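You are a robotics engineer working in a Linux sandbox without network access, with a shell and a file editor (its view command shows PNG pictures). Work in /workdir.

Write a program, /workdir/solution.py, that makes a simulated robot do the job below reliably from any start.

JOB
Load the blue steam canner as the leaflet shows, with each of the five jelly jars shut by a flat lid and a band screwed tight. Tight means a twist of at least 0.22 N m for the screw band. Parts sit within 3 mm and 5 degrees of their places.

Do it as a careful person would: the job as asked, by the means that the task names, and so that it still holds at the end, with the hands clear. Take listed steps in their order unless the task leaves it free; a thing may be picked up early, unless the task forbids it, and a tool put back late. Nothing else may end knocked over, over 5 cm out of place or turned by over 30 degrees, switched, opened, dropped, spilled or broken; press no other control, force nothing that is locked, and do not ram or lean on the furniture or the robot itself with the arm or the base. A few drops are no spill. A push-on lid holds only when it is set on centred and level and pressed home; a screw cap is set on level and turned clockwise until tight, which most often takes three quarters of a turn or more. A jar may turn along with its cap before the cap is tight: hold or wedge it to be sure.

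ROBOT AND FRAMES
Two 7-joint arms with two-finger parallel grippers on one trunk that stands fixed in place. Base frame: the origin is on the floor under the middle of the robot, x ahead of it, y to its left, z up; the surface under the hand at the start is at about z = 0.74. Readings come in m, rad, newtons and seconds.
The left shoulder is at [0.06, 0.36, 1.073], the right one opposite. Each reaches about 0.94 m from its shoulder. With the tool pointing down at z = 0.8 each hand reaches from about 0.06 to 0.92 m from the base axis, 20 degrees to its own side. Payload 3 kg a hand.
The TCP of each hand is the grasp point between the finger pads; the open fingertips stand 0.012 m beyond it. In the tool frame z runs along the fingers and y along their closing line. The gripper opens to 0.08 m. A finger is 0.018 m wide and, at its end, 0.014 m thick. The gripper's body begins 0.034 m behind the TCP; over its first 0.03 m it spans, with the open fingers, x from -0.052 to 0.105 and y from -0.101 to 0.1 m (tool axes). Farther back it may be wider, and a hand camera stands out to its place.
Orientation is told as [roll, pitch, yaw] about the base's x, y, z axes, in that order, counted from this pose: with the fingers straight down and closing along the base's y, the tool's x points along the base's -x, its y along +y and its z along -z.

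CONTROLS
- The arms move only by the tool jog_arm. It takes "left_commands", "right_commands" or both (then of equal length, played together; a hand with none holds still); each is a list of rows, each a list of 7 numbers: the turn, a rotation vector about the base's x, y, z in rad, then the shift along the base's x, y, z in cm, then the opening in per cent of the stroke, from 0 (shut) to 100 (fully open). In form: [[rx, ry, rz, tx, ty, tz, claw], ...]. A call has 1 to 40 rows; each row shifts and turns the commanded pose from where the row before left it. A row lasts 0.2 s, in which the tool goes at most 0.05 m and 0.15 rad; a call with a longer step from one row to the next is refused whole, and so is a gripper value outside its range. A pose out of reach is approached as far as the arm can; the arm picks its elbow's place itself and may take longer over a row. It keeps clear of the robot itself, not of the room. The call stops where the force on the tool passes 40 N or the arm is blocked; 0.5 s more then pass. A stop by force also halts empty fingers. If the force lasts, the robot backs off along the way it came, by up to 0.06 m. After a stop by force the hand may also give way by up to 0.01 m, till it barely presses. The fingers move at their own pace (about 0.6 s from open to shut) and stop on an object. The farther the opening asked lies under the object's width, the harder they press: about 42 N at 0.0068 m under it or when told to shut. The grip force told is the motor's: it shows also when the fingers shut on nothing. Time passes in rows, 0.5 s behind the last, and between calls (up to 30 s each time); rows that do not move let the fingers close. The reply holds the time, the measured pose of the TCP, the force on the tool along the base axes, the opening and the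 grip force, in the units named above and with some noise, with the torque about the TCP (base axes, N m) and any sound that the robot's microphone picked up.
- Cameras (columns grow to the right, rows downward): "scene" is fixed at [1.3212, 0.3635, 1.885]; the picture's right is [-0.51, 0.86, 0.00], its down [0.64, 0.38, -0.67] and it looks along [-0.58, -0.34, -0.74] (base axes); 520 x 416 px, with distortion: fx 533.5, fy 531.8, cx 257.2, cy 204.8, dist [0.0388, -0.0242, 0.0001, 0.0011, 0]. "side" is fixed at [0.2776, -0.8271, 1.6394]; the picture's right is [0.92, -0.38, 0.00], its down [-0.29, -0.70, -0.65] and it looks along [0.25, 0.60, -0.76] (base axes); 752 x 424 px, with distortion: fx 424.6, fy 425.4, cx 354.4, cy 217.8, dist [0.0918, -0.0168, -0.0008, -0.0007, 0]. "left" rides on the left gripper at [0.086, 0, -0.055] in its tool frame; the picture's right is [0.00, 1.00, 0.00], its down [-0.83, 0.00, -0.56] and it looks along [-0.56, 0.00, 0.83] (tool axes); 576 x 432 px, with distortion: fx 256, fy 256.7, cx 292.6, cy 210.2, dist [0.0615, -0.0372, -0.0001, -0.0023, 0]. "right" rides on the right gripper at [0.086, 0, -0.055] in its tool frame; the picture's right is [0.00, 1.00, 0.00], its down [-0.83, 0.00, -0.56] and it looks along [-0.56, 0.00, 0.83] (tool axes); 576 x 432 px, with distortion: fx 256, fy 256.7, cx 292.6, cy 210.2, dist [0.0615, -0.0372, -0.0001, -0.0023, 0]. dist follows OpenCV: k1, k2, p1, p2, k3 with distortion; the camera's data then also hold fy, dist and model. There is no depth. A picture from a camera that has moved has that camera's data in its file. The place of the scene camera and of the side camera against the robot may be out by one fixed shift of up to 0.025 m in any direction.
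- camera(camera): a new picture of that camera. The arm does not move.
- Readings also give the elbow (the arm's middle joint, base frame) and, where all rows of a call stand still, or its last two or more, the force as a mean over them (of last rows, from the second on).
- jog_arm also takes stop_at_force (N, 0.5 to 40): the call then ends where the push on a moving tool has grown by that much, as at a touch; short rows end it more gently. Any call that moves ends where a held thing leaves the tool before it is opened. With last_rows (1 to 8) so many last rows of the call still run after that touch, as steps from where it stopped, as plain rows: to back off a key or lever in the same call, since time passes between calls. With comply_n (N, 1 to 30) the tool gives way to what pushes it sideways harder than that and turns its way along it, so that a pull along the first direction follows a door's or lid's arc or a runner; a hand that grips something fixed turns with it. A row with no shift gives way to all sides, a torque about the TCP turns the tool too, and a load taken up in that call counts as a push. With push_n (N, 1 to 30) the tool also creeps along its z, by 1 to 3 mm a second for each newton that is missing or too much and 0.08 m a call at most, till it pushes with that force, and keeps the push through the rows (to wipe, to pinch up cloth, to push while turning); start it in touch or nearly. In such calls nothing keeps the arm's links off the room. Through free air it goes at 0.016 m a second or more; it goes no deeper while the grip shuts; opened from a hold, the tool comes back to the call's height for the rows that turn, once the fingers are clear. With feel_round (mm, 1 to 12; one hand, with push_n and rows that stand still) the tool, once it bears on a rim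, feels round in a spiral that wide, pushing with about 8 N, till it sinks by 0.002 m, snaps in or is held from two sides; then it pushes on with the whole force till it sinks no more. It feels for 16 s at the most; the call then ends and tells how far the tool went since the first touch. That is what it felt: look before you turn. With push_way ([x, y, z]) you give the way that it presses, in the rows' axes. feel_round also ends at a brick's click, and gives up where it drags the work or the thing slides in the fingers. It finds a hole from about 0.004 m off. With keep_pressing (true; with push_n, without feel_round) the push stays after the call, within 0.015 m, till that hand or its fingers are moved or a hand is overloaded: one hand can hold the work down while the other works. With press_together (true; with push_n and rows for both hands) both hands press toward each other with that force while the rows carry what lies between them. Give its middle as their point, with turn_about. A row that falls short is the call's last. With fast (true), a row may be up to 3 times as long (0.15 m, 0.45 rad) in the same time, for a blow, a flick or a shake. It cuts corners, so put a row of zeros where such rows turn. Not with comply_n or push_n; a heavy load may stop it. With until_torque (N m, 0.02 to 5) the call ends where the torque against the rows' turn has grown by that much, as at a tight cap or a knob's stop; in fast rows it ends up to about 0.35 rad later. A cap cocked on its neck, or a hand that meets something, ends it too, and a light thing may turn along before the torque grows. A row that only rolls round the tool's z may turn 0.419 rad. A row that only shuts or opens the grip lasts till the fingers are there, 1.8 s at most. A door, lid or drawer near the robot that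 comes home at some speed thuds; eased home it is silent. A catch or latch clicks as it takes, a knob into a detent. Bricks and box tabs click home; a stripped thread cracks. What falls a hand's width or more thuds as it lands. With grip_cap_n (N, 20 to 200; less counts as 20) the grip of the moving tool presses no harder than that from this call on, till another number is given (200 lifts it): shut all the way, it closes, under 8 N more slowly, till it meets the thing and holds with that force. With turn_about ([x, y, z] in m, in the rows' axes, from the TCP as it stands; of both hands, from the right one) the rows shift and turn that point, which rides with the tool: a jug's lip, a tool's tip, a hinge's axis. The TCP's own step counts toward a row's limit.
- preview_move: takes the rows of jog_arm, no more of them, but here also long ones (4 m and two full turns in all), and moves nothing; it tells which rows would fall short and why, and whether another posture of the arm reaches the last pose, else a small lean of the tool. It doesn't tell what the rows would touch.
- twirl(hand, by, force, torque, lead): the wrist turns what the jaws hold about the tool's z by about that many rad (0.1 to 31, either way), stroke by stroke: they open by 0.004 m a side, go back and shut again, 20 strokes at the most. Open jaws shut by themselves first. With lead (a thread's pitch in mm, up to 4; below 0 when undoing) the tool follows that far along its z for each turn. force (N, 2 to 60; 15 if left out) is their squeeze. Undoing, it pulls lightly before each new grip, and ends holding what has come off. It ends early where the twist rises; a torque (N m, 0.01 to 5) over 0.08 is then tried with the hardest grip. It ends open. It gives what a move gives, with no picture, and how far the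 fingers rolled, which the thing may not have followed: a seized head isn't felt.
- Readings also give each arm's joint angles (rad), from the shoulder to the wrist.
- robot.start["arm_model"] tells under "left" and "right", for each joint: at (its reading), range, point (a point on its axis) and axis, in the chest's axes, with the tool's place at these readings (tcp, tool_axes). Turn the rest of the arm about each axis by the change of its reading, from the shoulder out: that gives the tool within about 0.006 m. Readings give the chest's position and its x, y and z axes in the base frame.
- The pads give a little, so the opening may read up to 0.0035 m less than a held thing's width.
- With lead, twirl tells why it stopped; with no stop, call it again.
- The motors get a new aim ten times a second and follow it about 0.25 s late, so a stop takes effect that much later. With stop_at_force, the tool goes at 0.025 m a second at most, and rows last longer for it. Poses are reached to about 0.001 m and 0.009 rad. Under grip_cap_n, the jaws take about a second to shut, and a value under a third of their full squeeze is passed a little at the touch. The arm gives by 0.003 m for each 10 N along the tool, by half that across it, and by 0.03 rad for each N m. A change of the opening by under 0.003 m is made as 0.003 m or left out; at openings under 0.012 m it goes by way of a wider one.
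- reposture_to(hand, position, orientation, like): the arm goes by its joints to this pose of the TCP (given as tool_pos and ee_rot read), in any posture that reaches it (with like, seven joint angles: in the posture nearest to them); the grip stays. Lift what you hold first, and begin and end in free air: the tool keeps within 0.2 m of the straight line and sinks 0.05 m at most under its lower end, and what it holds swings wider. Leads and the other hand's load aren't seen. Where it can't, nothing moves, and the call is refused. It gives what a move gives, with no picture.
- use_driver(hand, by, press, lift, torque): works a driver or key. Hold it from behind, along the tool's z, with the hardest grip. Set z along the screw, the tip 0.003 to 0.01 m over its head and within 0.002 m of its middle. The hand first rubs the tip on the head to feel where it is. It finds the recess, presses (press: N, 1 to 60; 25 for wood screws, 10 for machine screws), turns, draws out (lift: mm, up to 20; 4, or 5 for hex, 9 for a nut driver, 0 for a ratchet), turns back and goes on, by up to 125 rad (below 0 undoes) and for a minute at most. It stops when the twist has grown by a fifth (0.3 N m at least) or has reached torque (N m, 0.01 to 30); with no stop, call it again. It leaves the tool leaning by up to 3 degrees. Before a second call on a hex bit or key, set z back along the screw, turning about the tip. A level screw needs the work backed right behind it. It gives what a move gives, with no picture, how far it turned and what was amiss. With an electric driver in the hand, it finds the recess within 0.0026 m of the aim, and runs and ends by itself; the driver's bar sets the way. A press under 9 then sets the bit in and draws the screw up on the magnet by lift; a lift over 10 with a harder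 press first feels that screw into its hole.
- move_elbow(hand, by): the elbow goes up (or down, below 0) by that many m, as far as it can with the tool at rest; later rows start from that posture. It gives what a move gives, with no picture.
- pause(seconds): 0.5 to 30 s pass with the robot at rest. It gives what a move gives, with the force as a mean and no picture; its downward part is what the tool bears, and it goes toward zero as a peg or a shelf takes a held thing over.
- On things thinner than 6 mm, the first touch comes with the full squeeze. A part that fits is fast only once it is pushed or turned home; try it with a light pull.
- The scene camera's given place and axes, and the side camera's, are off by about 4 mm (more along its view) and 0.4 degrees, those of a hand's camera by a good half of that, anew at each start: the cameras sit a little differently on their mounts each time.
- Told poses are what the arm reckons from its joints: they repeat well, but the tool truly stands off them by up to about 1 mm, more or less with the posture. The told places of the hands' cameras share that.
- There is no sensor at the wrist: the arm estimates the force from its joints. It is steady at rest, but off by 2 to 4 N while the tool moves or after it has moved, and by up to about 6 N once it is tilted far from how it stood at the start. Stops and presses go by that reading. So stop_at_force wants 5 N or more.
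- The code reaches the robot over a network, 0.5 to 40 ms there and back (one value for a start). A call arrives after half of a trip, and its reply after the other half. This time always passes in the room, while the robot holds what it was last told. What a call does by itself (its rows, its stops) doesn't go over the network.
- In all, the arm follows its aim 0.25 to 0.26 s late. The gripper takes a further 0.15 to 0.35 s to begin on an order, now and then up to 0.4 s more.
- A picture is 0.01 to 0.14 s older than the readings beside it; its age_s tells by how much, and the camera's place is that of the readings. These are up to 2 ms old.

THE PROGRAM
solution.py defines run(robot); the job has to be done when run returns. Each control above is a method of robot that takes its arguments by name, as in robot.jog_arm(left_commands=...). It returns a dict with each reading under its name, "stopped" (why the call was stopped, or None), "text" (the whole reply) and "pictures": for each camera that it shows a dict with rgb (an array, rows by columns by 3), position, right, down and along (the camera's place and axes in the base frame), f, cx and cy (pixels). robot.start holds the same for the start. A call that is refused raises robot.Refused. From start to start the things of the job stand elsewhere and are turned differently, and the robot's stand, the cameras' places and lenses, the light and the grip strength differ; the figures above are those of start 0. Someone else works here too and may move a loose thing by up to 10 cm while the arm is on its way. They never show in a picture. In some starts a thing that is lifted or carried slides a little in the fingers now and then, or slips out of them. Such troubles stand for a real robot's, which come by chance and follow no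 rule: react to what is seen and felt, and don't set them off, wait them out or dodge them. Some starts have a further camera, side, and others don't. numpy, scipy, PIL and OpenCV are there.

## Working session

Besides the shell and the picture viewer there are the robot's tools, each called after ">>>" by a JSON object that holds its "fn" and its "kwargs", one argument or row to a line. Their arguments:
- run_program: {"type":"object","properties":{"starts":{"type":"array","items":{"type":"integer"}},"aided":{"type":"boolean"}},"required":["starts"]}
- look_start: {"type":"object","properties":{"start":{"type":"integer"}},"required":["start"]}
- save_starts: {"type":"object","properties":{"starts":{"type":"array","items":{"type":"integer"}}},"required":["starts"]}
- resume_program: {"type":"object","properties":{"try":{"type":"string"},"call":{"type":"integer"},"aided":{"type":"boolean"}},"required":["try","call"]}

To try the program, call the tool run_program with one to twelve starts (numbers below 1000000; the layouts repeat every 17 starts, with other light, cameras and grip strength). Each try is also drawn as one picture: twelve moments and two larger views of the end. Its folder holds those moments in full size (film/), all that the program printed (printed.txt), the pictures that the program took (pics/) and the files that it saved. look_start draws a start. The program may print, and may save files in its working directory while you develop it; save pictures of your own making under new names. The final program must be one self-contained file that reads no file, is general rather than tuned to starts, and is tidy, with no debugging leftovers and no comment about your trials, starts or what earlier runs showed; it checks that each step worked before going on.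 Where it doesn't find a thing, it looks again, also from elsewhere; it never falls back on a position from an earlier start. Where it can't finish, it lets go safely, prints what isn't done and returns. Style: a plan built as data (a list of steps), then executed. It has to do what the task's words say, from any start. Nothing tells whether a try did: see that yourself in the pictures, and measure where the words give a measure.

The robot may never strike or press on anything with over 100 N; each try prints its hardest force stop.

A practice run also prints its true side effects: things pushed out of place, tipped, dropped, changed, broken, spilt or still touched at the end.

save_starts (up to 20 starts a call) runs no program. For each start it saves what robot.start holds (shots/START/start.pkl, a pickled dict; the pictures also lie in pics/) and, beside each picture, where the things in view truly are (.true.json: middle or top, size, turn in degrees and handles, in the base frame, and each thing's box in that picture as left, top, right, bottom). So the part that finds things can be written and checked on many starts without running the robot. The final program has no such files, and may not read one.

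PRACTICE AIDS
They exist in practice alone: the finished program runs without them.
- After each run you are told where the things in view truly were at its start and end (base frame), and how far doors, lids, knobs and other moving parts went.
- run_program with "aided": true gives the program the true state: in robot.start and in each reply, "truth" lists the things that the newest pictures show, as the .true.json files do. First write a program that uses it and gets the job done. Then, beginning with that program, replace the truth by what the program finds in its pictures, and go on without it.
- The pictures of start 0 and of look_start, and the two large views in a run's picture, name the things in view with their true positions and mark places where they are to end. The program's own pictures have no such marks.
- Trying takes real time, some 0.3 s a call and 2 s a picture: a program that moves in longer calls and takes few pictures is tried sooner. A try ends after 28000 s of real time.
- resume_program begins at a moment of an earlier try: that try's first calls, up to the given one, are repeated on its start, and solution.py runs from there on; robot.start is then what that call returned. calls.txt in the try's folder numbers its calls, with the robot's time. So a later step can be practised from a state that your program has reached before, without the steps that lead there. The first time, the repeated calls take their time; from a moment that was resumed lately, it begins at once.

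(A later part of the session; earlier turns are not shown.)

```bash
cd /workdir; ls; ls dev; wc -l dev/*.py solution.py; cat dev/build.sh; cat dev/lg; cat dev/sm
```

```text
dev
pics
runs
shots
solution.py
start0
v
armdata.py
base.py
build.sh
cache_009_start1_left.pkl
cache_009_start1_right.pkl
cache_009_start2_left.pkl
cache_009_start2_right.pkl
cache_009_start3_left.pkl
cache_009_start3_right.pkl
cache_009_start4_left.pkl
cache_009_start4_right.pkl
cache_009_start6_left.pkl
cache_009_start6_right.pkl
cache_009_start9_left.pkl
cache_009_start9_right.pkl
cache_011_start17_left.pkl
cache_011_start17_right.pkl
cache_011_start18_right.pkl
cache_011_start19_left.pkl
cache_011_start19_right.pkl
cache_011_start20_left.pkl
cache_011_start20_right.pkl
cache_011_start21_left.pkl
cache_011_start21_right.pkl
cache_011_start22_left.pkl
cache_011_start22_right.pkl
cache_011_start23_left.pkl
cache_011_start23_right.pkl
cache_011_start26_left.pkl
cache_011_start26_right.pkl
cache_011_start28_left.pkl
cache_011_start28_right.pkl
cache_011_start30_left.pkl
cache_011_start30_right.pkl
cache_011_start31_left.pkl
cache_011_start31_right.pkl
cache_011_start32_left.pkl
cache_011_start32_right.pkl
cal011.pkl
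col.pkl
consts.py
consts_v7.py
debug.py
dv.py
ed.py
exp10.py
find.py
find_v2.py
find_v7.py
fits.py
head.py
job.py
job_v1.py
job_v2.py
job_v3.py
job_v4.py
job_v5.py
job_v6.py
job_v7.py
kin.py
lg
lib.py
motion.py
motion_old.py
motion_v4.py
motion_v6.py
o0
o1
off.py
plan.py
pr.sh
sm
t1.py
t10.py
t11.py
t12.py
t13.py
t14.py
t15.py
t16.py
t17.py
t18.py
t19.py
t2.py
t20.py
t21.py
t22.py
t23.py
t24.py
t25.py
t26.py
t27.py
t28.py
t29.py
t3.py
t30.py
t31.py
t32.py
t33.py
t34.py
t35.py
t4.py
t5.py
t6.py
t7.py
t8.py
t9.py
view.py
x1.py
x2.py
x2band.py
x2jar.py
x3.py
x4.py
x5.py
x6.py
x7.py
xdrop.py
xdrop2.py
     1 dev/armdata.py
    68 dev/base.py
    80 dev/consts.py
    73 dev/consts_v7.py
   118 dev/debug.py
    74 dev/dv.py
     4 dev/ed.py
    79 dev/exp10.py
   229 dev/find.py
   210 dev/find_v2.py
   220 dev/find_v7.py
    13 dev/fits.py
    49 dev/head.py
   748 dev/job.py
   520 dev/job_v1.py
   581 dev/job_v2.py
   669 dev/job_v3.py
   676 dev/job_v4.py
   690 dev/job_v5.py
   719 dev/job_v6.py
   723 dev/job_v7.py
    18 dev/kin.py
    53 dev/lib.py
   174 dev/motion.py
   131 dev/motion_old.py
   150 dev/motion_v4.py
   173 dev/motion_v6.py
     6 dev/off.py
    50 dev/plan.py
    40 dev/t1.py
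    12 dev/t10.py
    11 dev/t11.py
    36 dev/t12.py
    14 dev/t13.py
     9 dev/t14.py
     7 dev/t15.py
    12 dev/t16.py
     6 dev/t17.py
    10 dev/t18.py
     2 dev/t19.py
    23 dev/t2.py
    16 dev/t20.py
     7 dev/t21.py
    13 dev/t22.py
    10 dev/t23.py
     5 dev/t24.py
     9 dev/t25.py
    12 dev/t26.py
    12 dev/t27.py
    25 dev/t28.py
    12 dev/t29.py
    10 dev/t3.py
    11 dev/t30.py
    19 dev/t31.py
    13 dev/t32.py
    13 dev/t33.py
     7 dev/t34.py
     5 dev/t35.py
    30 dev/t4.py
    13 dev/t5.py
    12 dev/t6.py
    15 dev/t7.py
    15 dev/t8.py
    14 dev/t9.py
    92 dev/view.py
    33 dev/x1.py
    10 dev/x2.py
     9 dev/x2band.py
    10 dev/x2jar.py
    28 dev/x3.py
    22 dev/x4.py
    12 dev/x5.py
     7 dev/x6.py
    20 dev/x7.py
    22 dev/xdrop.py
    22 dev/xdrop2.py
  1542 solution.py
  9608 total
#!/bin/bash
# build.sh [debug [extra.py | RUN CALL [COUNT]]]
cd /workdir/dev
{ cat head.py consts.py; echo; cat view.py; echo; cat find.py motion.py job.py plan.py
  [ "$1" = debug ] && cat debug.py
  if [ -n "$3" ]; then echo "def run(robot): resume(robot, '$2', $3, ${4:-99})"; elif [ -n "$2" ]; then cat $2; fi; } > ../solution.py
python3 -c "import ast;ast.parse(open('/workdir/solution.py').read())" && wc -l ../solution.py
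#!/bin/bash
# lg run from_call to_call
awk -v a=$2 -v b=$3 '{ if (match($0,/#[0-9]+/)) n=substr($0,RSTART+1,RLENGTH-1)+0; if (n>=a && n<=b) print }' /workdir/runs/$1/log.txt | grep -v -e find_loose -e ' cpu ' | sed -e 's/stopped in row \([0-9]*\) ([a-z]* hand): the force on the tool chang.*/touch\1/' -e 's/  */ /g' -e 's/jog_arm //' -e "s/'stop_at_force': /f/" | cut -c1-${4:-190}
#!/usr/bin/env python3
import sys,glob,re,os
for d in sorted(glob.glob('/workdir/runs/%s*'%sys.argv[1])):
    L=open(d+'/log.txt').read().split('\n'); tw=[]
    for l in L:
        if ' twist ' in l:
            v=[(float(a)+float(b))/2 for a,b in re.findall(r' (-?\d\.\d\d),(-?\d\.\d\d)(?![\d)])',l)]; tw.append('%.2f/%d'%(max(v),len(v)))
    print(os.path.basename(d),'twists',' '.join(tw),'sounds',sum('SOUND' in l for l in L),'reach',sum('out of reach' in l for l in L),'none',sum('NONE' in l for l in L))
```

```bash
cd /workdir/dev; sed -n 1,420p job.py
```

```text
class Job:
    """What is known of the table and the canner, and the steps of the work."""

    def __init__(self, robot):
        readings = dict(robot.start)
        self.left, self.right = Arm(robot, readings, "left"), Arm(robot, readings, "right")
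        self.pan = None
        self.rack, self.rack_yaw = None, None
        self.pockets = ["empty"] * 5
        self.jars = np.zeros((5, 3))
        self.dome = None
        self.table = {kind: [] for kind in SHAPES}
        self.misses = {kind: [] for kind in SHAPES}
        self.views = []
        self.second_try = False

    def missing(self):
        """How many things of each kind are still outside the canner."""
        jars, lids, bands = np.cumsum([self.pockets.count(state) for state in ("empty", "jar", "lid")])
        return {"rack": int(self.rack is None), "jar": jars, "lid": lids, "band": bands,
                "shut jar": self.pockets.count("lifted"), "dome": int(self.dome is None), "block": 1}

    # Getting about

    def other(self, arm):
        return self.right if arm is self.left else self.left

    def route(self, arm, point, axes):
        """Up, in from the leaflet and the edge of the reach, across while turning, out and down."""
        height = max(point[2], HIGH if self.dome is not None or arm.hold and arm.hold.kind == "dome" else CRUISE)
        swing = Rotation.from_matrix(axes @ arm.axes.T).magnitude()
        if apart(point, arm.pos) < 0.008 and swing < 0.05:
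            return [(point, axes)]

        def inside(end):
            end = at(end, max(height, end[2]))
            end[0] = min(end[0], np.inf if self.pan is None else self.pan[0] + 0.02)
            return end - max(0.0, apart(end, arm.shoulder) - 0.70) * heading(bearing(end, arm.shoulder))

        poses = [(at(arm.pos, max(height, arm.pos[2])), arm.axes)]
        if apart(point, arm.pos) > 0.04 or swing > 0.2:
            poses += [(inside(arm.pos), arm.axes), (inside(point), axes)]
        poses += [(at(point, height), axes)]
        path = arm.path([(arm.within_reach(*pose), pose[1]) for pose in poses], 0.044)[1:]
        return [(arm.within_reach(*pose), pose[1]) for pose in path] + [(point, axes)]

    def travel(self, arm, point, axes):
        """Take the route to a pose; where a joint comes to its end on the way, set out anew from home."""
        if arm.lobby is not None:
            arm.straighten()
        try:
            arm.follow(self.route(arm, point, axes))
        except OutOfReach:
            arm.straighten()
            arm.follow(self.route(arm, point, axes))

    def park(self, arm):
        """Take the hand home, out of the other one's way, and undo any drift of the elbow."""
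        if np.linalg.norm(arm.pos - arm.home) > 0.02:
            self.travel(arm, arm.home, attitude(0))
        if abs(arm.read("joint angles") - EASY_POSTURE).max() > 0.55:
            arm.straighten()

    def arm_for(self, point, usual, reach=0.86):
        """The usual arm, unless only the other one gets there; the idle one is taken out of the way."""
        arm = min((usual, self.other(usual)), key=lambda one: max(reach, apart(point, one.shoulder)))
        self.park(self.other(arm))
        return arm

    def obstacles(self, point, spare, within):
        """Rings (x, y, inner radius, outer radius, top) for the things round a point, but for those within spare."""
        things = [(kind, foot) for kind, feet in self.table.items() for foot in feet]
        things += [("jar", foot) for foot, state in zip(self.jars, self.pockets) if state not in ("empty", "lifted")]
        things += [(kind, foot) for kind, foot in (("rack", self.rack), ("dome", self.dome)) if foot is not None]
        things = [(kind, foot) for kind, foot in things if apart(foot, point) >= spare] + [("pan", self.pan)]
        rings = [(*foot[:2], *radii, foot[2] + top) for kind, foot in things for *radii, top in SHAPES[kind]]
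        return np.array([one for one in rings if apart(one, point) < one[3] + within]).reshape(-1, 5)

    def awkwardness(self, arm, point, yaws, lean, opening, spare=0.012):
        """How badly the hand fits at the point with each of the yaws; infinite where it can't."""
        axes = attitude(yaws, lean)
        hand = point + hand_outline(opening) @ axes.swapaxes(1, 2)
        rings = np.r_[self.obstacles(point, spare, 0.15), [(0, 0, -1, 9, TABLE - 0.001)]]
        away = apart(hand[:, :, None], rings)
        gaps = np.maximum(np.maximum(away - rings[:, 3], rings[:, 2] - away), hand[..., 2:] - rings[:, 4]).min(1)
        x, y, z = np.moveaxis(hand - self.pan, -1, 0)
        leaflet = ((x - 0.15 - 0.36 * z) * (abs(y) < 0.3)).max(1).clip(0)
        roll = abs(wrap(yaws - arm.easy_yaw(point)))
        stretch = np.maximum(arm.stretch(point, axes), arm.stretch(point + 0.04 * UP, axes))
        cost = ((1 - gaps / 0.012).clip(0) ** 2).sum(1) + 15 * leaflet + 0.01 * roll ** 2 + lean ** 2
        cost += 20 * (stretch - 0.69).clip(0)
        return np.where((gaps.min(1) > -0.002) & (roll < 2.55) & (stretch < 0.706), cost, np.inf)

    def choose(self, arm, picks, place, opening, most):
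        """The number of the pick that suits the hand best, and its attitudes there and at the place, with one lean."""
        options = []
        for lean in np.linspace(-most, most, 2 * round(most / 0.07) + 1):
            *costs, later = (self.awkwardness(arm, point, YAWS, lean, opening) for point in (*picks, place))
            options += [(cost.min() + later.min(), number, YAWS[[cost.argmin(), later.argmin()]], lean)
                        for number, cost in enumerate(costs)]
        cost, number, yaws, lean = min(options, key=lambda one: one[0])
        require(np.isfinite(cost), f"the {arm.name} hand has no room or reach there")
        return number, *attitude(yaws, lean)

    # Looking

    def look_at(self, arm, point, roll, height, aside=0.0):
        yaw = arm.easy_yaw(point) + roll
        self.travel(arm, arm.within_reach(at(point, height) + aside * heading(yaw), attitude(yaw)), attitude(yaw))
        return arm.look()

    def seek(self, arm, near, find):
        """What find makes of the hand's view; where that is nothing, of views from other sides."""
        found, upright = find(arm.look()), turn(-yaw_of(arm.axes) * UP) @ arm.axes
        point = at(near, max(arm.pos[2] + 0.01, CRUISE - 0.02))
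        yaws = arm.easy_yaw(near) + np.array([1.6, 0.0, -1.6])
        for yaw in sorted(yaws, key=lambda yaw: -abs(wrap(yaw - yaw_of(arm.axes))))[:2]:
            if found is None:
                axes = turn(yaw * UP) @ upright
                self.travel(arm, arm.within_reach(point, axes), axes)
                found = find(arm.look())
        return found

    def sight(self, arm, kind, near, half=0.012):
        foot = self.seek(arm, near, lambda view: locate(view, kind, near, half))
        require(foot is not None, f"the {kind} isn't where it was")
        return foot

    def sight_round(self, arm, kind, near, half=0.015):
        """A thing's foot as the mean of views from three sides."""
        feet = [locate(self.look_at(arm, near, roll, HIGH), kind, near, half) for roll in (2.1, 0.0, -2.1)]
        feet = np.array([foot for foot in feet if foot is not None])
        require(len(feet) > 1 and np.ptp(feet, 0).max() < 0.005, f"the {kind} isn't where it was")
        return feet.mean(0)

    def survey(self):
        """Find the pan and all that still stands on the table."""
        self.views = []
        for arm in (self.left, self.right):
            self.overlook(arm, (0.52, arm.side * 0.28), -0.2)
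        x, y, _ = self.find_pan(MIDDLE) if self.pan is None else self.pan
        for arm in (self.right, self.left):
            self.overlook(arm, (x - 0.2, y + arm.side * 0.1), -0.2)
            self.overlook(arm, (min(x - 0.02, 0.7), y + arm.side * 0.33), -0.1)
        foot = self.find_pan(None)
        require(foot is not None, "the pan isn't in view")
        self.move_pan(foot, 0.008)
        for kind, count in self.missing().items():
            self.table[kind] = self.find_loose(kind, count)
        if not self.table["rail"]:
            pairs = [(a, b) for a, b in itertools.combinations(self.table["lid"], 2) if apart(a, b) < 0.07]
            self.table["rail"] = [a + share * (b - a) for a, b in pairs for share in np.linspace(-0.35, 1.35, 8)]
        self.table["meter"] = self.find_glints()[:1]

    def find_pan(self, otherwise):
        """The pan's foot in the survey's views; once it is covered, going by the dome's knob."""
        kind, z = ("pan", TABLE) if self.dome is None else ("dome", self.dome[2])
        found = search(self.views, kind, at(MIDDLE, z), 0.32)
        return at(found[0][1], TABLE) if found else otherwise

    def overlook(self, arm, point, lean):
        self.park(self.other(arm))
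        arm.opening = 0.08
        self.travel(arm, at(point, 1.06), attitude(0, lean))
        self.views.append(arm.look())

    def find_glints(self):
        """Places where the thermometer may be, the likeliest first: the leaflet and the table's edge glint too."""
        taken = [(self.pan, 0.11)] + [(foot, SHAPES[kind][0][1] + 0.008) for kind in PARTS for foot in self.table[kind]]
        front = min([self.pan[0] - 0.2] + [point[0] for point in self.table["rail"]]) - 0.03
        points = [point for _, point in search_patches(self.views, "metal", self.pan, (0.26, 0.66))
                  if point[0] > front and all(apart(point, foot) > radius for foot, radius in taken)]
        return sorted(points, key=lambda point: point[0] > self.pan[0] + 0.19 and abs(point[1] - self.pan[1]) < 0.24)

    def move_pan(self, foot, slack=0.0):
        """Note where the pan is seen; what it holds goes along when it has really moved."""
        if self.pan is not None and apart(foot, self.pan) > 0.008 and self.rack is not None:
            self.rack, self.jars = self.rack + foot - self.pan, self.jars + foot - self.pan
            self.dome = None if self.dome is None else at(foot, self.dome[2])
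        if self.pan is None or apart(foot, self.pan) > slack:
            self.pan = foot

    def doubt(self, kind, foot):
        """How much speaks against a find: lids belong on their rail, and a close look may have shown nothing."""
        return 0.05 * (foot[2] < RAIL) + 0.2 * sum(apart(foot, other) < 0.025 for other in self.misses[kind])

    def find_loose(self, kind, count):
        """The likeliest feet of so many parts; a mere patch of the right colour may be one that has fallen over."""
        if not count:
            return []
        levels, half = (RAIL, TABLE) if kind == "lid" else (TABLE,), (0.32, 0.66)
        found = [one for z in levels for one in search(self.views, kind, at(self.pan, z), half)]
        if kind in BODIES:
            patches = search_patches(self.views, BODIES[kind].patches[0][2], self.pan, half)
            found += [(0.15 * score, point) for score, point in patches]
        feet, alike = [], self.table["band"] if kind == "shut jar" else []
        for _, foot in sorted(found, key=lambda one: self.doubt(kind, one[1]) - one[0]):
            near = min(apart(foot, arm.shoulder) for arm in (self.left, self.right)) < 0.92
            if near and apart(foot, self.pan) > 0.115 and all(apart(foot, other) > 0.04 for other in feet + alike):
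                feet.append(foot)
        return feet[:count]

    def calibrate_camera(self, arm):
        """Learn the true place of the hand's camera from three views of the rack's steam holes."""
        foot = self.loose("rack")[0] if self.rack is None else self.rack
        self.park(self.other(arm))
        found = calibrate([self.look_at(arm, foot, arm.side * roll, 0.88) for roll in (2, 0, -2)], foot)
        self.misses["rack"] += [] if found else [foot]
        require(found, "the rack's holes aren't clear")
        arm.camera.mount, foot, self.rack_yaw = found
        if self.rack is None:
            self.table["rack"] = [foot]
        else:
            self.rack = foot

    def loose(self, kind):
        require(self.table[kind], f"no {kind} is in view")
        return self.table[kind]

    # Taking and setting down

    def approach(self, arm, kind, foot, axes, opening):
        """Hover close over a thing; returns its foot once two looks agree on it."""
        arm.opening, top = opening, LOOKS[kind].circles[-1 if kind == "rack" else 0][1]
        self.travel(arm, arm.within_reach(at(foot, max(CRUISE, foot[2] + top + 0.06)), axes), axes)
        first = self.sight(arm, kind, foot, 0.007 if kind == "knob" else 0.02)
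        require(apart(first, foot) < 0.012, f"the {kind} has moved")
        self.travel(arm, first + (top + 0.026) * UP, axes)
        foot = self.sight(arm, kind, first, 0.008)
        require(apart(first, foot) < 0.006, f"the {kind} is moving")
        self.travel(arm, foot + (top + 0.022) * UP, axes)
        arm.align(foot + (top + 0.022) * UP, axes)
        return foot

    def grasp(self, arm, kind, point, width):
        """Close on a thing at this point. For a lid the fingertips may rest on the table, and the grip is light."""
        if kind == "lid" and arm.axes[2, 2] < -0.8:
            left = arm.creep(point + 0.005 * UP) + 0.005
            left = arm.creep(point, step=0.0004, force=5) if left < 0.007 else left
        else:
            left = arm.creep(point)
        if left > 0.0036:
            self.table["bump"] += [arm.pos + arm.axes @ (0, side * (arm.width / 2 + 0.007), 0.012) for side in (-1, 1)]
            raise Trouble(f"the hand met something on its way to the {kind}")
        self.table["bump"] = []
        arm.grip(0.0, 20 if kind == "lid" else 200)
        require(arm.holds(width), f"the {kind} isn't properly between the fingers")

    def fetch(self, arm, kind, seat):
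        """Take the handiest part of a kind off the table; returns the hand's attitude for setting it on the seat."""
        part, feet = PARTS[kind], self.loose(kind)
        self.park(self.other(arm))
        foot = feet[0]
        try:
            points = [grip_point(kind, foot) for foot in feet]
            number, pick, place = self.choose(arm, points, seat + part.grip * UP, part.opening, part.lean)
            foot = feet.pop(number)
            foot = self.approach(arm, kind, foot, pick, part.opening)
        except Trouble:
            if not (kind in BODIES and self.put_right(self.arm_for(foot, arm, 0.78), kind, foot)):
                self.misses[kind].append(foot)
            raise
        self.grasp(arm, kind, grip_point(kind, foot), part.width)
        arm.hold = Hold(kind, arm.pos[2] - foot[2], arm.pos, pick)
        arm.move(arm.pos + 0.015 * UP, pick, step=0.008)
        require(arm.holds(part.width), f"the {kind} slipped out")
        return place

    def lower(self, arm, seat, axes, hover, depth, aim=None):
        """Set what the hand holds on its seat, which aim finds anew in a view; depth is how far it goes in.

        Where it lands on an edge instead, the places round about are tried in turn.
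        """
        kind, drop = arm.hold.kind, max(arm.hold.drop, FINGERTIP)
        above = arm.within_reach(seat + (drop + hover) * UP, axes)
        for aside in PROBES * (0.0013 if kind == "band" else 0.0022):
            self.travel(arm, above, axes)
            require(arm.width > 0.01, f"the {kind} slipped out")
            view = arm.look()
            slide = 0.0 if kind == "lid" else slide_of(view, kind, arm.pos - drop * UP)
            if aim:
                found = aim(view)
                seat = self.seek(arm, seat, aim) if found is None else found
                require(seat is not None, f"the place for the {kind} isn't where it was")
            point = seat + (drop + slide) * UP + turn(yaw_of(axes) * UP) @ aside
            self.travel(arm, point + (depth + 0.005) * UP, axes)
            arm.align(point + (depth + 0.005) * UP, axes)
            arm.creep(point - (min(0.004, depth / 2) + max(slide, 0.0)) * UP, step=0.0015, force=6)
            require(arm.width > 0.01, f"the {kind} slipped out")
            if arm.pos[2] - point[2] < np.clip(depth - 0.0013, 0.003, 0.006):
                return seat
        raise Trouble(f"the {kind} doesn't go into its place")

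    def release(self, arm, opening, rise=0.05):
        arm.grip(opening)
        arm.hold = None
        arm.move(arm.pos + 0.02 * UP, step=0.01)
        arm.move(arm.within_reach(arm.pos + (rise - 0.02) * UP, arm.axes))

    def let_go(self):
        """Put back whatever is held, then take both hands clear."""
        for arm in sorted((self.left, self.right), key=lambda one: one.hold is not None):
            if arm.hold and arm.width > 0.003:
                self.travel(arm, arm.within_reach(arm.hold.origin + 0.08 * UP, arm.hold.axes), arm.hold.axes)
                arm.creep(at(arm.hold.origin, max(arm.hold.origin[2] - 0.001, TABLE + 0.014)), step=0.003)
            arm.hold = None
            if arm.opening == 0:
                arm.grip(min(0.08, arm.width + 0.012))
            if arm.lobby is None:
                arm.jog(arm.rows([(arm.within_reach(arm.pos + 0.04 * UP, arm.axes), arm.axes)], 0.015))
            self.park(arm)

    # Things that lie anyhow

    def inspect(self, arm, kind, near):
        """The middle and axis of a thing near a point, from views all round it, or None."""
        rolls, in_rack = np.array([2.3, 1.15, 0.0, -1.15, -2.3]), apart(near, self.pan) < 0.09
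        cameras = near - 0.07 * heading(arm.easy_yaw(near) + rolls)
        rolls = rolls if in_rack else rolls[apart(cameras, self.pan) > 0.11][:4]
        views = [self.look_at(arm, near, roll, CRUISE if self.dome is None else HIGH) for roll in rolls]
        fit, middle, axis = find_body(views, kind, near, RESTS_IN_RACK if in_rack else BODIES[kind].rests)
        return (middle, axis) if fit > BODIES[kind].fit else None

    def grip_across(self, arm, point, axis, opening, later):
        """The hand's best attitude for closing across an axis; later tells the cost of that axis in the tool's axes."""
        yaws = wrap(bearing(axis, UP) + YAWS)
        yaws, options = yaws[abs(attitude(yaws)[..., 1] @ axis) < 0.06], []
        for lean in np.linspace(-0.96, 0.96, 41):
            costs = self.awkwardness(arm, point, yaws, lean, opening)
            options += [(cost + later(axis @ axes), axes) for cost, axes in zip(costs, attitude(yaws, lean))
                        if np.isfinite(cost)]
        require(options, f"the {arm.name} hand has no room or reach there")
        return min(options, key=lambda one: one[0])[1]

    def take(self, arm, kind, point, axes, width):
        """Come down on a thing, take it and draw it out from under the pan's rim."""
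        arm.opening = min(width + 0.016, 0.059)
        self.travel(arm, point + 0.052 * UP, axes)
        arm.align(point + 0.05 * UP, axes)
        self.grasp(arm, kind, point, width)
        arm.hold = Hold(kind, 0.0, arm.pos, axes)
        clear = (point[2] < 0.78) * max(0.0, 0.136 - apart(point, self.pan)) * heading(bearing(point, self.pan))
        arm.follow([(point + 0.008 * UP, axes), (point + 0.012 * UP + clear, axes)], step=0.008)
        require(arm.holds(width), f"the {kind} slipped out")

    def set_aside(self, arm, kind, height, lean):
        """Give what the hand holds a free spot that both arms reach as the place to put it back."""
        spots = level_grid(self.pan + (-0.09, -self.pan[1], height), (0.09, 0.3), 0.015).reshape(-1, 3)
        rings = self.obstacles(self.pan, 0.0, np.inf)
        room = (apart(spots[:, None], rings) - rings[:, 3]).min(1).clip(max=0.12)
        far = np.maximum(apart(spots, self.left.shoulder), apart(spots, self.right.shoulder))
        spot = spots[np.argmax(room - 0.05 * far - (far - 0.76).clip(0))]
        yaws = arm.easy_yaw(spot) + np.r_[-2.3:-0.8:0.1, 0.9:2.4:0.1]
        arm.hold = Hold(kind, 0.0, spot, attitude(yaws[self.awkwardness(arm, spot, yaws, lean, 0.064).argmin()], lean))

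    def face_off(self, arm, middle, lean, roll=0.0):
        """Hold a thing's middle before the other hand's open fingers, both hands leaning alike and this one rolled."""
        other, meeting = self.other(arm), np.array([self.pan[0] - 0.17, 0.0, CRUISE if lean < 1 else 1.0])
        axes, facing = (attitude(-one.side * np.pi / 2, lean) for one in (arm, other))
        axes, other.opening = axes @ turn(-arm.side * roll * UP), 0.066
        self.park(arm)
        arm.reach_in(meeting - axes @ middle, axes)
        other.reach_in(meeting - 0.07 * facing[:, 2], facing)

    def gauge(self, arm, kind, middle, axis):
        """Measure a thing in the hand from three sides; its middle and axis are in the tool's axes."""
        other, views = self.other(arm), [self.left.look(), self.right.look()]
        other.roll(-other.side * np.pi / 2)
        views.append(other.look())
        other.roll(other.side * np.pi / 2)
        poses = [(arm.pos + arm.axes @ middle, arm.axes @ turn([0, tip, 0]) @ axis) for tip in (0, -0.15, 0.15)]
        fit, middle, axis = max((refine_body(views, kind, *pose) for pose in poses), key=lambda one: one[0])
        require(fit > 0.1 and arm.width > 0.003, f"the {kind} isn't in the hand")
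        return (middle - arm.pos) @ arm.axes, axis @ arm.axes

    def hand_over(self, giver, kind, middle, axis, lean, depth, width):
        """Pass a thing to the other hand, which takes it from its top, depth short of its middle and leaning by lean.

        Its middle and axis are given in the giver's axes and returned in the taker's.
        """
        taker = self.other(giver)
        crossed = np.pi / 2 if kind in ("lid", "band") else 0.0
        self.face_off(giver, middle, (np.pi + lean + np.arctan2(axis[0], axis[2])) / 2, crossed)
        middle, axis = self.gauge(giver, kind, middle, axis)
        middle, axis, facing = giver.pos + giver.axes @ middle, giver.axes @ axis, taker.axes
        taker.align(middle - (depth + 0.027) * facing[:, 2], facing)
        self.grasp(taker, kind, middle - depth * facing[:, 2], width)
        giver.grip(0.064)
        giver.hold = None
        self.set_aside(taker, kind, depth + (PARTS[kind].grip - depth if kind in PARTS else STEM_TIP), lean)
        giver.move(giver.pos - 0.05 * giver.axes[:, 2], step=0.01)
        return taker, (middle - taker.pos) @ taker.axes, axis @ taker.axes

    def put_right(self, arm, kind, near):
        """Whether there is a part near this point; if so, take it so that it is put back upright on a free spot."""
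        found = self.inspect(arm, kind, near)
        if not found:
            return False
        (middle, axis), part, half = found, PARTS[kind], BODIES[kind].half
        self.table[kind] = [foot for foot in self.table[kind] if apart(foot, middle) > 0.03]
        depth, flat, in_rack = part.grip - half, abs(axis[2]) > 0.6, apart(middle, self.pan) < 0.1
        point = middle + depth * axis * (np.sign(axis[2]) if flat else -1.0 * ("jar" in kind and not in_rack))
        point[2] = max(point[2], OVER_PAN * in_rack, TABLE + part.grip * flat)
        axes = self.grip_across(arm, point, axis, 0.059, lambda own: 300 * own[0] ** 2 if flat else 1 + own[0])
        self.take(arm, kind, point, axes, part.width)
        middle, axis = (middle - arm.hold.origin) @ axes, axis @ axes
        if not in_rack and (axis[2] > 0.6 or "jar" in kind and axis[0] < -0.6):
            self.hand_over(arm, kind, middle, axis, 0.0, depth, part.width)
        else:
            tipped = 0.45 * np.sign(-axis[0]) * (kind == "band" and not flat)
            self.set_aside(arm, kind, part.grip if flat else part.width / 2, tipped)
        return True

    # The rack

    def load_rack(self):
        arm, part = self.right, PARTS["rack"]
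        if self.rack is None:
```

```bash
cd /workdir/dev; sed -n 420,760p job.py; cat plan.py
```

```text
        if self.rack is None:
            arm = self.arm_for(self.loose("rack")[0], arm)
            self.move_pan(self.sight_round(arm, "pan", self.pan))
            seat = at(self.pan, part.seat)
            self.lower(arm, seat, self.fetch(arm, "rack", seat), 0.06, 0.034)
            self.release(arm, part.opening, 0.07)
            self.rack = seat
        self.rack = self.sight(arm, "rack", self.rack)

    def centre_rack(self):
        """Shift the rack back to the pan's middle where the work has moved it."""
        for _ in range(3):
            foot = self.sight_round(self.arm_for(self.rack, self.right), "knob", self.rack, 0.007)
            self.rack, self.jars = foot, self.jars + foot - self.rack
            if apart(self.rack, self.pan) < 0.0013:
                return
            self.turn_rack(0.0)

    def serve(self, arm, state, reach):
        """The next pocket in this state; the rack is turned first if none of them is within the reach."""
        due = np.array([one == state for one in self.pockets])

        def distances(angle):
            return np.where(due, apart(pocket_floors(self.rack, self.rack_yaw + angle), arm.shoulder), np.inf)

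        def merit(angle):
            excess = distances(angle) - (reach - 0.004)
            return (excess < 0).sum() - 0.1 * abs(angle) - 20 * max(0.0, excess.min())

        if distances(0).min() > reach:
            self.turn_rack(max(np.radians(np.arange(-180, 180, 4)), key=merit))
        return int(np.argmax(np.where(distances(0) <= max(reach, distances(0).min()), distances(0), 0)))

    def turn_rack(self, angle):
        """Turn the rack in the pan by its knob, taking its weight off the pan meanwhile."""
        arm, part = self.arm_for(self.rack, self.right), PARTS["rack"]
        count = int(abs(angle) / 1.05) + 1
        for stroke in [angle / count] * count:
            point, yaws, options = self.rack + (part.grip + 0.002) * UP, np.radians(np.arange(-180, 180, 6)), []
            for lean in np.linspace(-0.24, 0.24, 9):
                free = arm.stretch(point, attitude(yaws + stroke, lean)) < 0.704
                free &= abs(wrap(yaws - arm.easy_yaw(point)) + stroke) < 2.55
                costs = np.where(free, self.awkwardness(arm, point, yaws, lean, 0.030), np.inf)
                options.append((costs.min(), yaws[costs.argmin()], lean))
            cost, yaw, lean = min(options)
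            require(np.isfinite(cost), "the hand has no room at the rack's knob")
            foot = self.approach(arm, "knob", self.rack, attitude(yaw, lean), 0.030)
            self.grasp(arm, "knob", at(foot, point[2]), part.width)
            start, way = arm.pos, at(self.pan - arm.pos, 0).clip(-0.004, 0.004)
            poses = [(start + share * way + 0.0045 * UP, attitude(yaw + share * stroke, lean))
                     for share in np.linspace(0, 1, 16)]
            arm.follow(poses + [(start + way, poses[-1][1])], step=0.0015)
            self.rack, self.jars = at(start + way, part.seat), self.jars + at(start + way - self.rack, 0)
            self.note_turn(stroke)
            self.release(arm, 0.030, 0.08)
            self.follow_rack(arm.look(), np.linspace(-stroke, 0.1 * stroke, 45))

    def note_turn(self, angle):
        self.rack_yaw += angle
        self.jars = self.rack + (self.jars - self.rack) @ turn(angle * UP).T

    def follow_rack(self, view, angles):
        """Note by which of these angles the rack is turned from where it should be, going by the jars in it."""
        play, turns = level_grid(np.zeros(3), 0.004, 0.001).reshape(-1, 1, 3), turn(np.outer(angles, UP))
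        fits = []
        for foot, state in zip(self.jars, self.pockets):
            if state != "empty":
                kind, z = TOPS[state]
                feet = (at(self.rack, z) + turns @ at(foot - self.rack, 0) + play).reshape(-1, 3)
                fits.append((circle_fit(view, kind, feet) * coloured(view, kind, feet)).reshape(-1, len(angles)))
        fits = ndimage.gaussian_filter1d(np.max(fits, 1).mean(0), 1.0)
        require(fits.max() > 0.18, "the jars in the rack aren't clear")
        self.note_turn(angles[fits.argmax()])

    # Jars, lids and bands

    def sight_pocket(self, view, pocket):
        """The middle of a pocket's floor, going by the steam holes in view, or None."""
        yaw, dots, holes = match_holes(view, self.rack, self.rack_yaw + RACK_PLAY)
        own = holes // 7 == pocket
        if own.sum() < 3 and len(holes) < 10:
            return None
        errors = dots - rack_holes(self.rack, yaw)[holes]
        self.rack_yaw = yaw if len(holes) >= 10 else self.rack_yaw
        return pocket_floors(self.rack, yaw)[pocket] + np.median(errors[own] if own.sum() >= 3 else errors, 0)

    def got_there(self, arm, kind, seat):
        """Whether a try that went wrong has left the part on its seat all the same."""
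        if not self.second_try:
            return False
        self.park(self.other(arm))
        return any(locate(self.look_at(arm, seat, roll, CRUISE), kind, seat, 0.006) is not None for roll in (1, -1))

    def clear_pocket(self, arm, kind, pocket, seat):
        """Check that a pocket's floor shows; if not, take out the jar that has fallen there."""

        def floor(view):
            holes = match_holes(view, self.rack, self.rack_yaw + RACK_PLAY)[2]
            return seat if sum(holes // 7 == pocket) >= 5 else None

        if self.seek(arm, seat, floor) is None:
            require(not self.put_right(arm, kind, seat), f"the {kind} leaned in the rack and is taken out")

    def seat_jar(self, arm, kind, pocket):
        """Bring a jar from the table into a pocket."""
        seat = pocket_floors(self.rack, self.rack_yaw)[pocket]
        if not self.got_there(arm, kind, seat):
            if self.second_try:
                self.clear_pocket(arm, kind, pocket, seat)
            axes = self.fetch(arm, kind, seat)
            seat = self.lower(arm, seat, axes, 0.1, 0.012, lambda view: self.sight_pocket(view, pocket))
            self.release(arm, PARTS[kind].opening)
        self.jars[pocket] = self.sight(arm, kind, seat)
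        require(apart(self.jars[pocket], seat) < 0.004, f"the {kind} isn't in its pocket")

    def load_jar(self):
        pocket = self.serve(self.left, "empty", 0.835)
        self.seat_jar(self.left, "jar", pocket)
        self.pockets[pocket] = "jar"

    def sight_top(self, view, kind, pocket, z):
        foot = locate(view, kind, at(self.jars[pocket], PARTS[kind].seat), 0.01)
        if foot is None:
            return None
        self.jars[pocket] = at(foot, PARTS["jar"].seat)
        return at(foot, z)

    def load_lid(self):
        """Bring a lid over a jar until the fingertips all but touch the rim, and let it sink on."""
        arm, part = self.right, PARTS["lid"]
        pocket = self.serve(arm, "jar", 0.785)
        rim = at(self.jars[pocket], JAR_RIM + 0.0008)
        if not self.got_there(arm, "lid", at(rim, part.seat)):
            axes = self.fetch(arm, "lid", rim)
            rim = self.lower(arm, rim, axes, 0.04, 0.0, lambda view: self.sight_top(view, "jar", pocket, rim[2]))
            self.release(arm, part.opening, 0.04)
        self.centre_lid(arm, at(rim, part.seat))
        self.pockets[pocket] = "lid"

    def centre_lid(self, arm, seat):
        """Check that a lid lies squarely on its jar; if not, push it there by closing the fingers round the neck."""
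        point = seat + 0.008 * UP
        for _ in range(3):
            foot = self.sight(arm, "lid", seat)
            if apart(foot, seat) < 0.0025:
                return
            yaws = (bearing(foot, seat) + np.radians([[-90], [90]]) + np.linspace(-0.5, 0.5, 7)).ravel()
            axes = attitude(yaws[self.awkwardness(arm, point, yaws, 0.0, 0.06).argmin()])
            arm.opening = 0.05 + 2 * min(apart(foot, seat), 0.007)
            self.travel(arm, point + 0.02 * UP, axes)
            self.grasp(arm, "lid", point, 0.046)
            self.release(arm, 0.056, 0.045)
        require(apart(self.sight(arm, "lid", seat), seat) < 0.003, "the lid lies askew")

    def wound_back(self, arm, seat):
        """The hand's attitude at a band with the wrist wound far back and the fingers clear of the next jars."""
        yaws = arm.easy_yaw(seat) + np.arange(1.7, 2.45, 0.1)
        return attitude(yaws[self.awkwardness(arm, seat + PARTS["band"].grip * UP, yaws, 0.0, 0.058).argmin()])

    def load_band(self):
        """Set a band on a jar; the hand stays on it for screwing."""
        arm, part = self.right, PARTS["band"]
        pocket = self.serve(arm, "lid", 0.785)
        seat = at(self.jars[pocket], part.seat)
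        if not self.got_there(arm, "band", seat):
            self.fetch(arm, "band", seat)
            axes = self.wound_back(arm, seat)
            self.lower(arm, seat, axes, 0.05, 0.007, lambda view: self.sight_top(view, "lid", pocket, part.seat))
        self.pockets[pocket] = "band"

    def screw_down(self):
        """Turn the loose band down its jar's thread, as far as it goes while the jar is free to turn along."""
        arm, part, pocket = self.right, PARTS["band"], self.pockets.index("band")
        seat = at(self.jars[pocket], part.seat)
        axes, drop = (arm.axes, arm.hold.drop) if arm.hold else (self.wound_back(arm, seat), part.grip)
        if not arm.hold:
            self.park(self.left)
            self.grasp(arm, "band", self.approach(arm, "band", seat, axes, 0.058) + drop * UP, part.width)
        arm.hold, rows = None, int((wrap(yaw_of(axes) - arm.easy_yaw(seat)) + 2.3) / 0.14)
        for stroke in range(4):
            if stroke > 1 and arm.pos[2] < seat[2] + drop - 0.004:
                break
            if stroke:
                point = arm.pos
                arm.grip(0.058)
                arm.follow([(point + 0.016 * UP, arm.axes), (point + 0.016 * UP, axes)], step=0.008)
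                self.grasp(arm, "band", point, part.width)
            arm.jog([arm.row(-0.14 * UP)] * rows, push_n=9, until_torque=0.4)
        self.pockets[pocket] = "screwed"
        self.release(arm, 0.058, 0.03)

    def tighten(self):
        """Lift a jar by its band, hold it with the other hand, twist the band tight and set the jar back."""
        if "band" in self.pockets:
            self.screw_down()
        if "lifted" in self.pockets:
            pocket = self.pockets.index("lifted")
            self.seat_jar(self.right, "shut jar", pocket)
            self.pockets[pocket] = "screwed"
        arm, helper, part, pocket = self.right, self.left, PARTS["band"], self.pockets.index("screwed")
        station, back = np.array([self.pan[0] - 0.17, 0.0, 0.93]), np.array([0.0, 1.0, 0.0])
        level, across = attitude(-np.pi / 2, 1.56), attitude(np.pi / 2)
        seat = at(self.jars[pocket], PARTS["jar"].seat)
        self.park(helper)
        _, axes, _ = self.choose(arm, [seat + 0.063 * UP], seat + 0.063 * UP, 0.058, 0.0)
        foot = self.approach(arm, "shut jar", seat, axes, 0.060)
        self.grasp(arm, "band", foot + 0.063 * UP, part.width)
        arm.hold, self.pockets[pocket] = Hold("shut jar", arm.pos[2] - seat[2], arm.pos, axes), "lifted"
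        arm.move(arm.pos + 0.02 * UP, axes, step=0.008)
        self.travel(arm, station + 0.037 * UP, across)
        require(arm.holds(part.width), "the jar slipped out")
        helper.opening = 0.075
        helper.reach_in(station + 0.07 * back, level)
        helper.align(station + 0.04 * back, level)
        self.pockets[pocket] = "band"  # should the band have come up alone
        self.grasp(helper, "jar", station, PARTS["jar"].width)
        self.pockets[pocket] = "lifted"
        tight = self.twist(arm, station + 0.037 * UP)
        helper.grip(0.075)
        self.park(helper)
        self.lower(arm, seat, axes, 0.1, 0.012, lambda view: self.sight_pocket(view, pocket))
        self.release(arm, 0.058)
        self.jars[pocket] = self.sight(arm, "shut jar", seat)
        require(tight, "the band doesn't get tight")
        self.pockets[pocket] = "tight"

    def twist_felt(self, count):
        """The twist that each hand reads, as a mean over some readings."""
        readings = [self.right.call("pause", seconds=0.5) for _ in range(count)]
        return np.mean([(one["right_torque"][2], -one["left_torque"][2]) for one in readings], 0)

    def twist(self, arm, point):
        """Turn the band clockwise, stroke by stroke; tells whether it has resisted well over the twist asked for."""

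        def grip_anew(yaw):
            """Returns what the hands read while there is no twist between them."""
            arm.grip(0.059)
            arm.jog(arm.rows([(point, attitude(yaw + 0.05)), (point, attitude(yaw))], 0.01) + [arm.row()] * 2)
            idle = self.twist_felt(5)
            arm.grip(0.0)
            return idle

        felt = []
        for step in range(150):
            if step % 25 == 0:
                idle = grip_anew(np.pi / 2 + 0.6)
            arm.jog([arm.row(-0.025 * UP, -0.000012 * UP)] * 2)
            felt.append(np.mean(self.twist_felt(3) - idle))
            tight = max(felt) > 0.5 or sum(twist > 0.32 for twist in felt) >= 3
            if tight:
                break
        grip_anew(np.pi / 2)
        return tight

    # The dome and the thermometer

    def load_dome(self):
        arm, part = self.left, PARTS["dome"]
        self.park(self.right)
        if self.dome is None:
            self.move_pan(self.sight_round(arm, "pan", self.pan), 0.005)
            seat = at(self.pan, part.seat)
            self.lower(arm, seat, self.fetch(arm, "dome", seat), 0.07, 0.012)
            self.release(arm, part.opening)
            self.dome = seat
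        self.dome = self.sight(arm, "dome", self.dome)

    def spot_meter(self):
        """The arm to take the thermometer with, its dial's middle and the way that the dial faces."""
        self.survey()
        for point in self.find_glints()[:6]:
            arm = self.arm_for(point, self.right)
            found = self.inspect(arm, "thermometer", point)
            if found:
                self.table["meter"] = []
                return arm, *found
        raise Trouble("the thermometer isn't in view")

    def over_knob(self, arm, lean):
        """How awkward it is for the hand to reach the dome's knob with this lean, and the best yaw for it."""
        costs = self.awkwardness(arm, self.dome + (KNOB_TOP + 0.009) * UP, YAWS, lean, 0.052, spare=0.0)
        return costs.min(), YAWS[costs.argmin()]

    def take_by_stem(self, arm, dial, face):
        """Take the thermometer that lies on its face and pass it to the other hand."""
        point = dial - 0.03 * face
        _, axes, _ = self.choose(arm, [point], point, 0.023, 0.63)
        self.take(arm, "thermometer", point, axes, 2 * STEM_RADIUS)
        lean = min(np.arange(0, -0.65, -0.05), key=lambda lean: self.over_knob(self.other(arm), lean)[0])
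        return self.hand_over(arm, "thermometer", (dial - point) @ axes, face @ axes, lean, 0.003, 2 * DIAL_RADIUS)

    def take_by_rim(self, arm, dial, face):
        """Take the thermometer so that the hand fits over the knob; where it can't, move it to a free spot first."""
        axes = self.grip_across(arm, dial, face, 0.056, lambda own: min(99, self.over_knob(arm, upright_lean(own))[0]))
        point = dial - 0.003 * axes[:, 2]
        self.take(arm, "thermometer", point, axes, 2 * DIAL_RADIUS)
        if not np.isfinite(self.over_knob(arm, upright_lean(face @ axes))[0]):
            self.set_aside(arm, "thermometer", point[2] - TABLE, np.arcsin(-axes[2, 0]))
            raise Trouble("the thermometer lay too closely hemmed in and is moved")
        self.face_off(arm, (dial - point) @ axes, 1.3)
        return arm, (dial - point) @ axes, face @ axes

    def load_meter(self):
        arm, dial, face = self.spot_meter()
        arm, dial, face = (self.take_by_stem if face[2] < -0.5 else self.take_by_rim)(arm, dial, face)
        dial, face = self.gauge(arm, "thermometer", dial, face)
        self.park(self.other(arm))
        self.insert_meter(arm, dial, face)

    def insert_meter(self, arm, dial, face):
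        lean = upright_lean(face)
        cost, yaw = self.over_knob(arm, lean)
        require(np.isfinite(cost), "the hand has no room at the dome's knob")
        axes = attitude(yaw, lean)
        axes = turn(np.cross(axes @ face, UP)) @ axes
        home = (KNOB_TOP + DIAL_HALF) * UP - axes @ dial
        viewing = attitude(yaw, max(lean, -0.2))
        self.park(arm)
        self.travel(arm, arm.within_reach(self.dome + home + 0.1 * UP, viewing), viewing)
        self.dome = self.sight(arm, "dome", self.dome)
        point = self.dome + home
        self.travel(arm, arm.within_reach(point + 0.07 * UP, axes), axes)
        arm.align(point + (STEM_TIP + 0.003) * UP, axes)
        arm.creep(point - 0.002 * UP, step=0.003, force=6)
        if arm.pos[2] - point[2] > 0.01:
            arm.jog([arm.row()] * 3, push_n=8, feel_round=5, push_way=[0, 0, -1])
        require(arm.pos[2] - point[2] < 0.01 and arm.width > 0.03, "the stem doesn't go into the knob")
        self.release(arm, 0.052)
        require(apart(self.sight(arm, "dial", self.dome), self.dome) < 0.005, "the thermometer isn't in the knob")


Step = namedtuple("Step", "name action")


def make_plan(job):
    plan = [
        Step("find the parts", job.survey),
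        Step("check the right camera", lambda: job.calibrate_camera(job.right)),
        Step("rack into the pan", job.load_rack),
        Step("check the left camera", lambda: job.calibrate_camera(job.left)),
    ]
    plan += [Step(f"jar {n} into the rack", job.load_jar) for n in range(1, 6)]
    plan += [Step(f"lid {n} on its jar", job.load_lid) for n in range(1, 6)]
    for n in range(1, 6):
        plan.append(Step(f"band {n} on its jar", job.load_band))
        plan.append(Step(f"band {n} screwed down", job.screw_down))
        plan.append(Step(f"band {n} tight", job.tighten))
    return plan + [
        Step("rack in the pan's middle", job.centre_rack),
        Step("dome on the pan", job.load_dome),
        Step("thermometer into the dome", job.load_meter),
    ]


def carry_out(robot, job, step):
    """Try a step; after trouble, let go, look at the table anew and try again."""
    for attempt in range(12):
        try:
            job.second_try = attempt > 0
            if attempt:
                job.let_go()
                job.survey()
            step.action()
            return True
        except (Trouble, robot.Refused) as trouble:
            print(f"{step.name}: {trouble}")
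    return False


def run(robot):
    job = Job(robot)
    plan = make_plan(job)
    done = list(itertools.takewhile(lambda step: carry_out(robot, job, step), plan))
    try:
        job.let_go()
    except (Trouble, robot.Refused) as trouble:
        print(f"taking the hands clear: {trouble}")
    left = [step.name for step in plan[len(done):]]
    print(f"Not done: {', '.join(left)}." if left else "The canner is loaded.")
```

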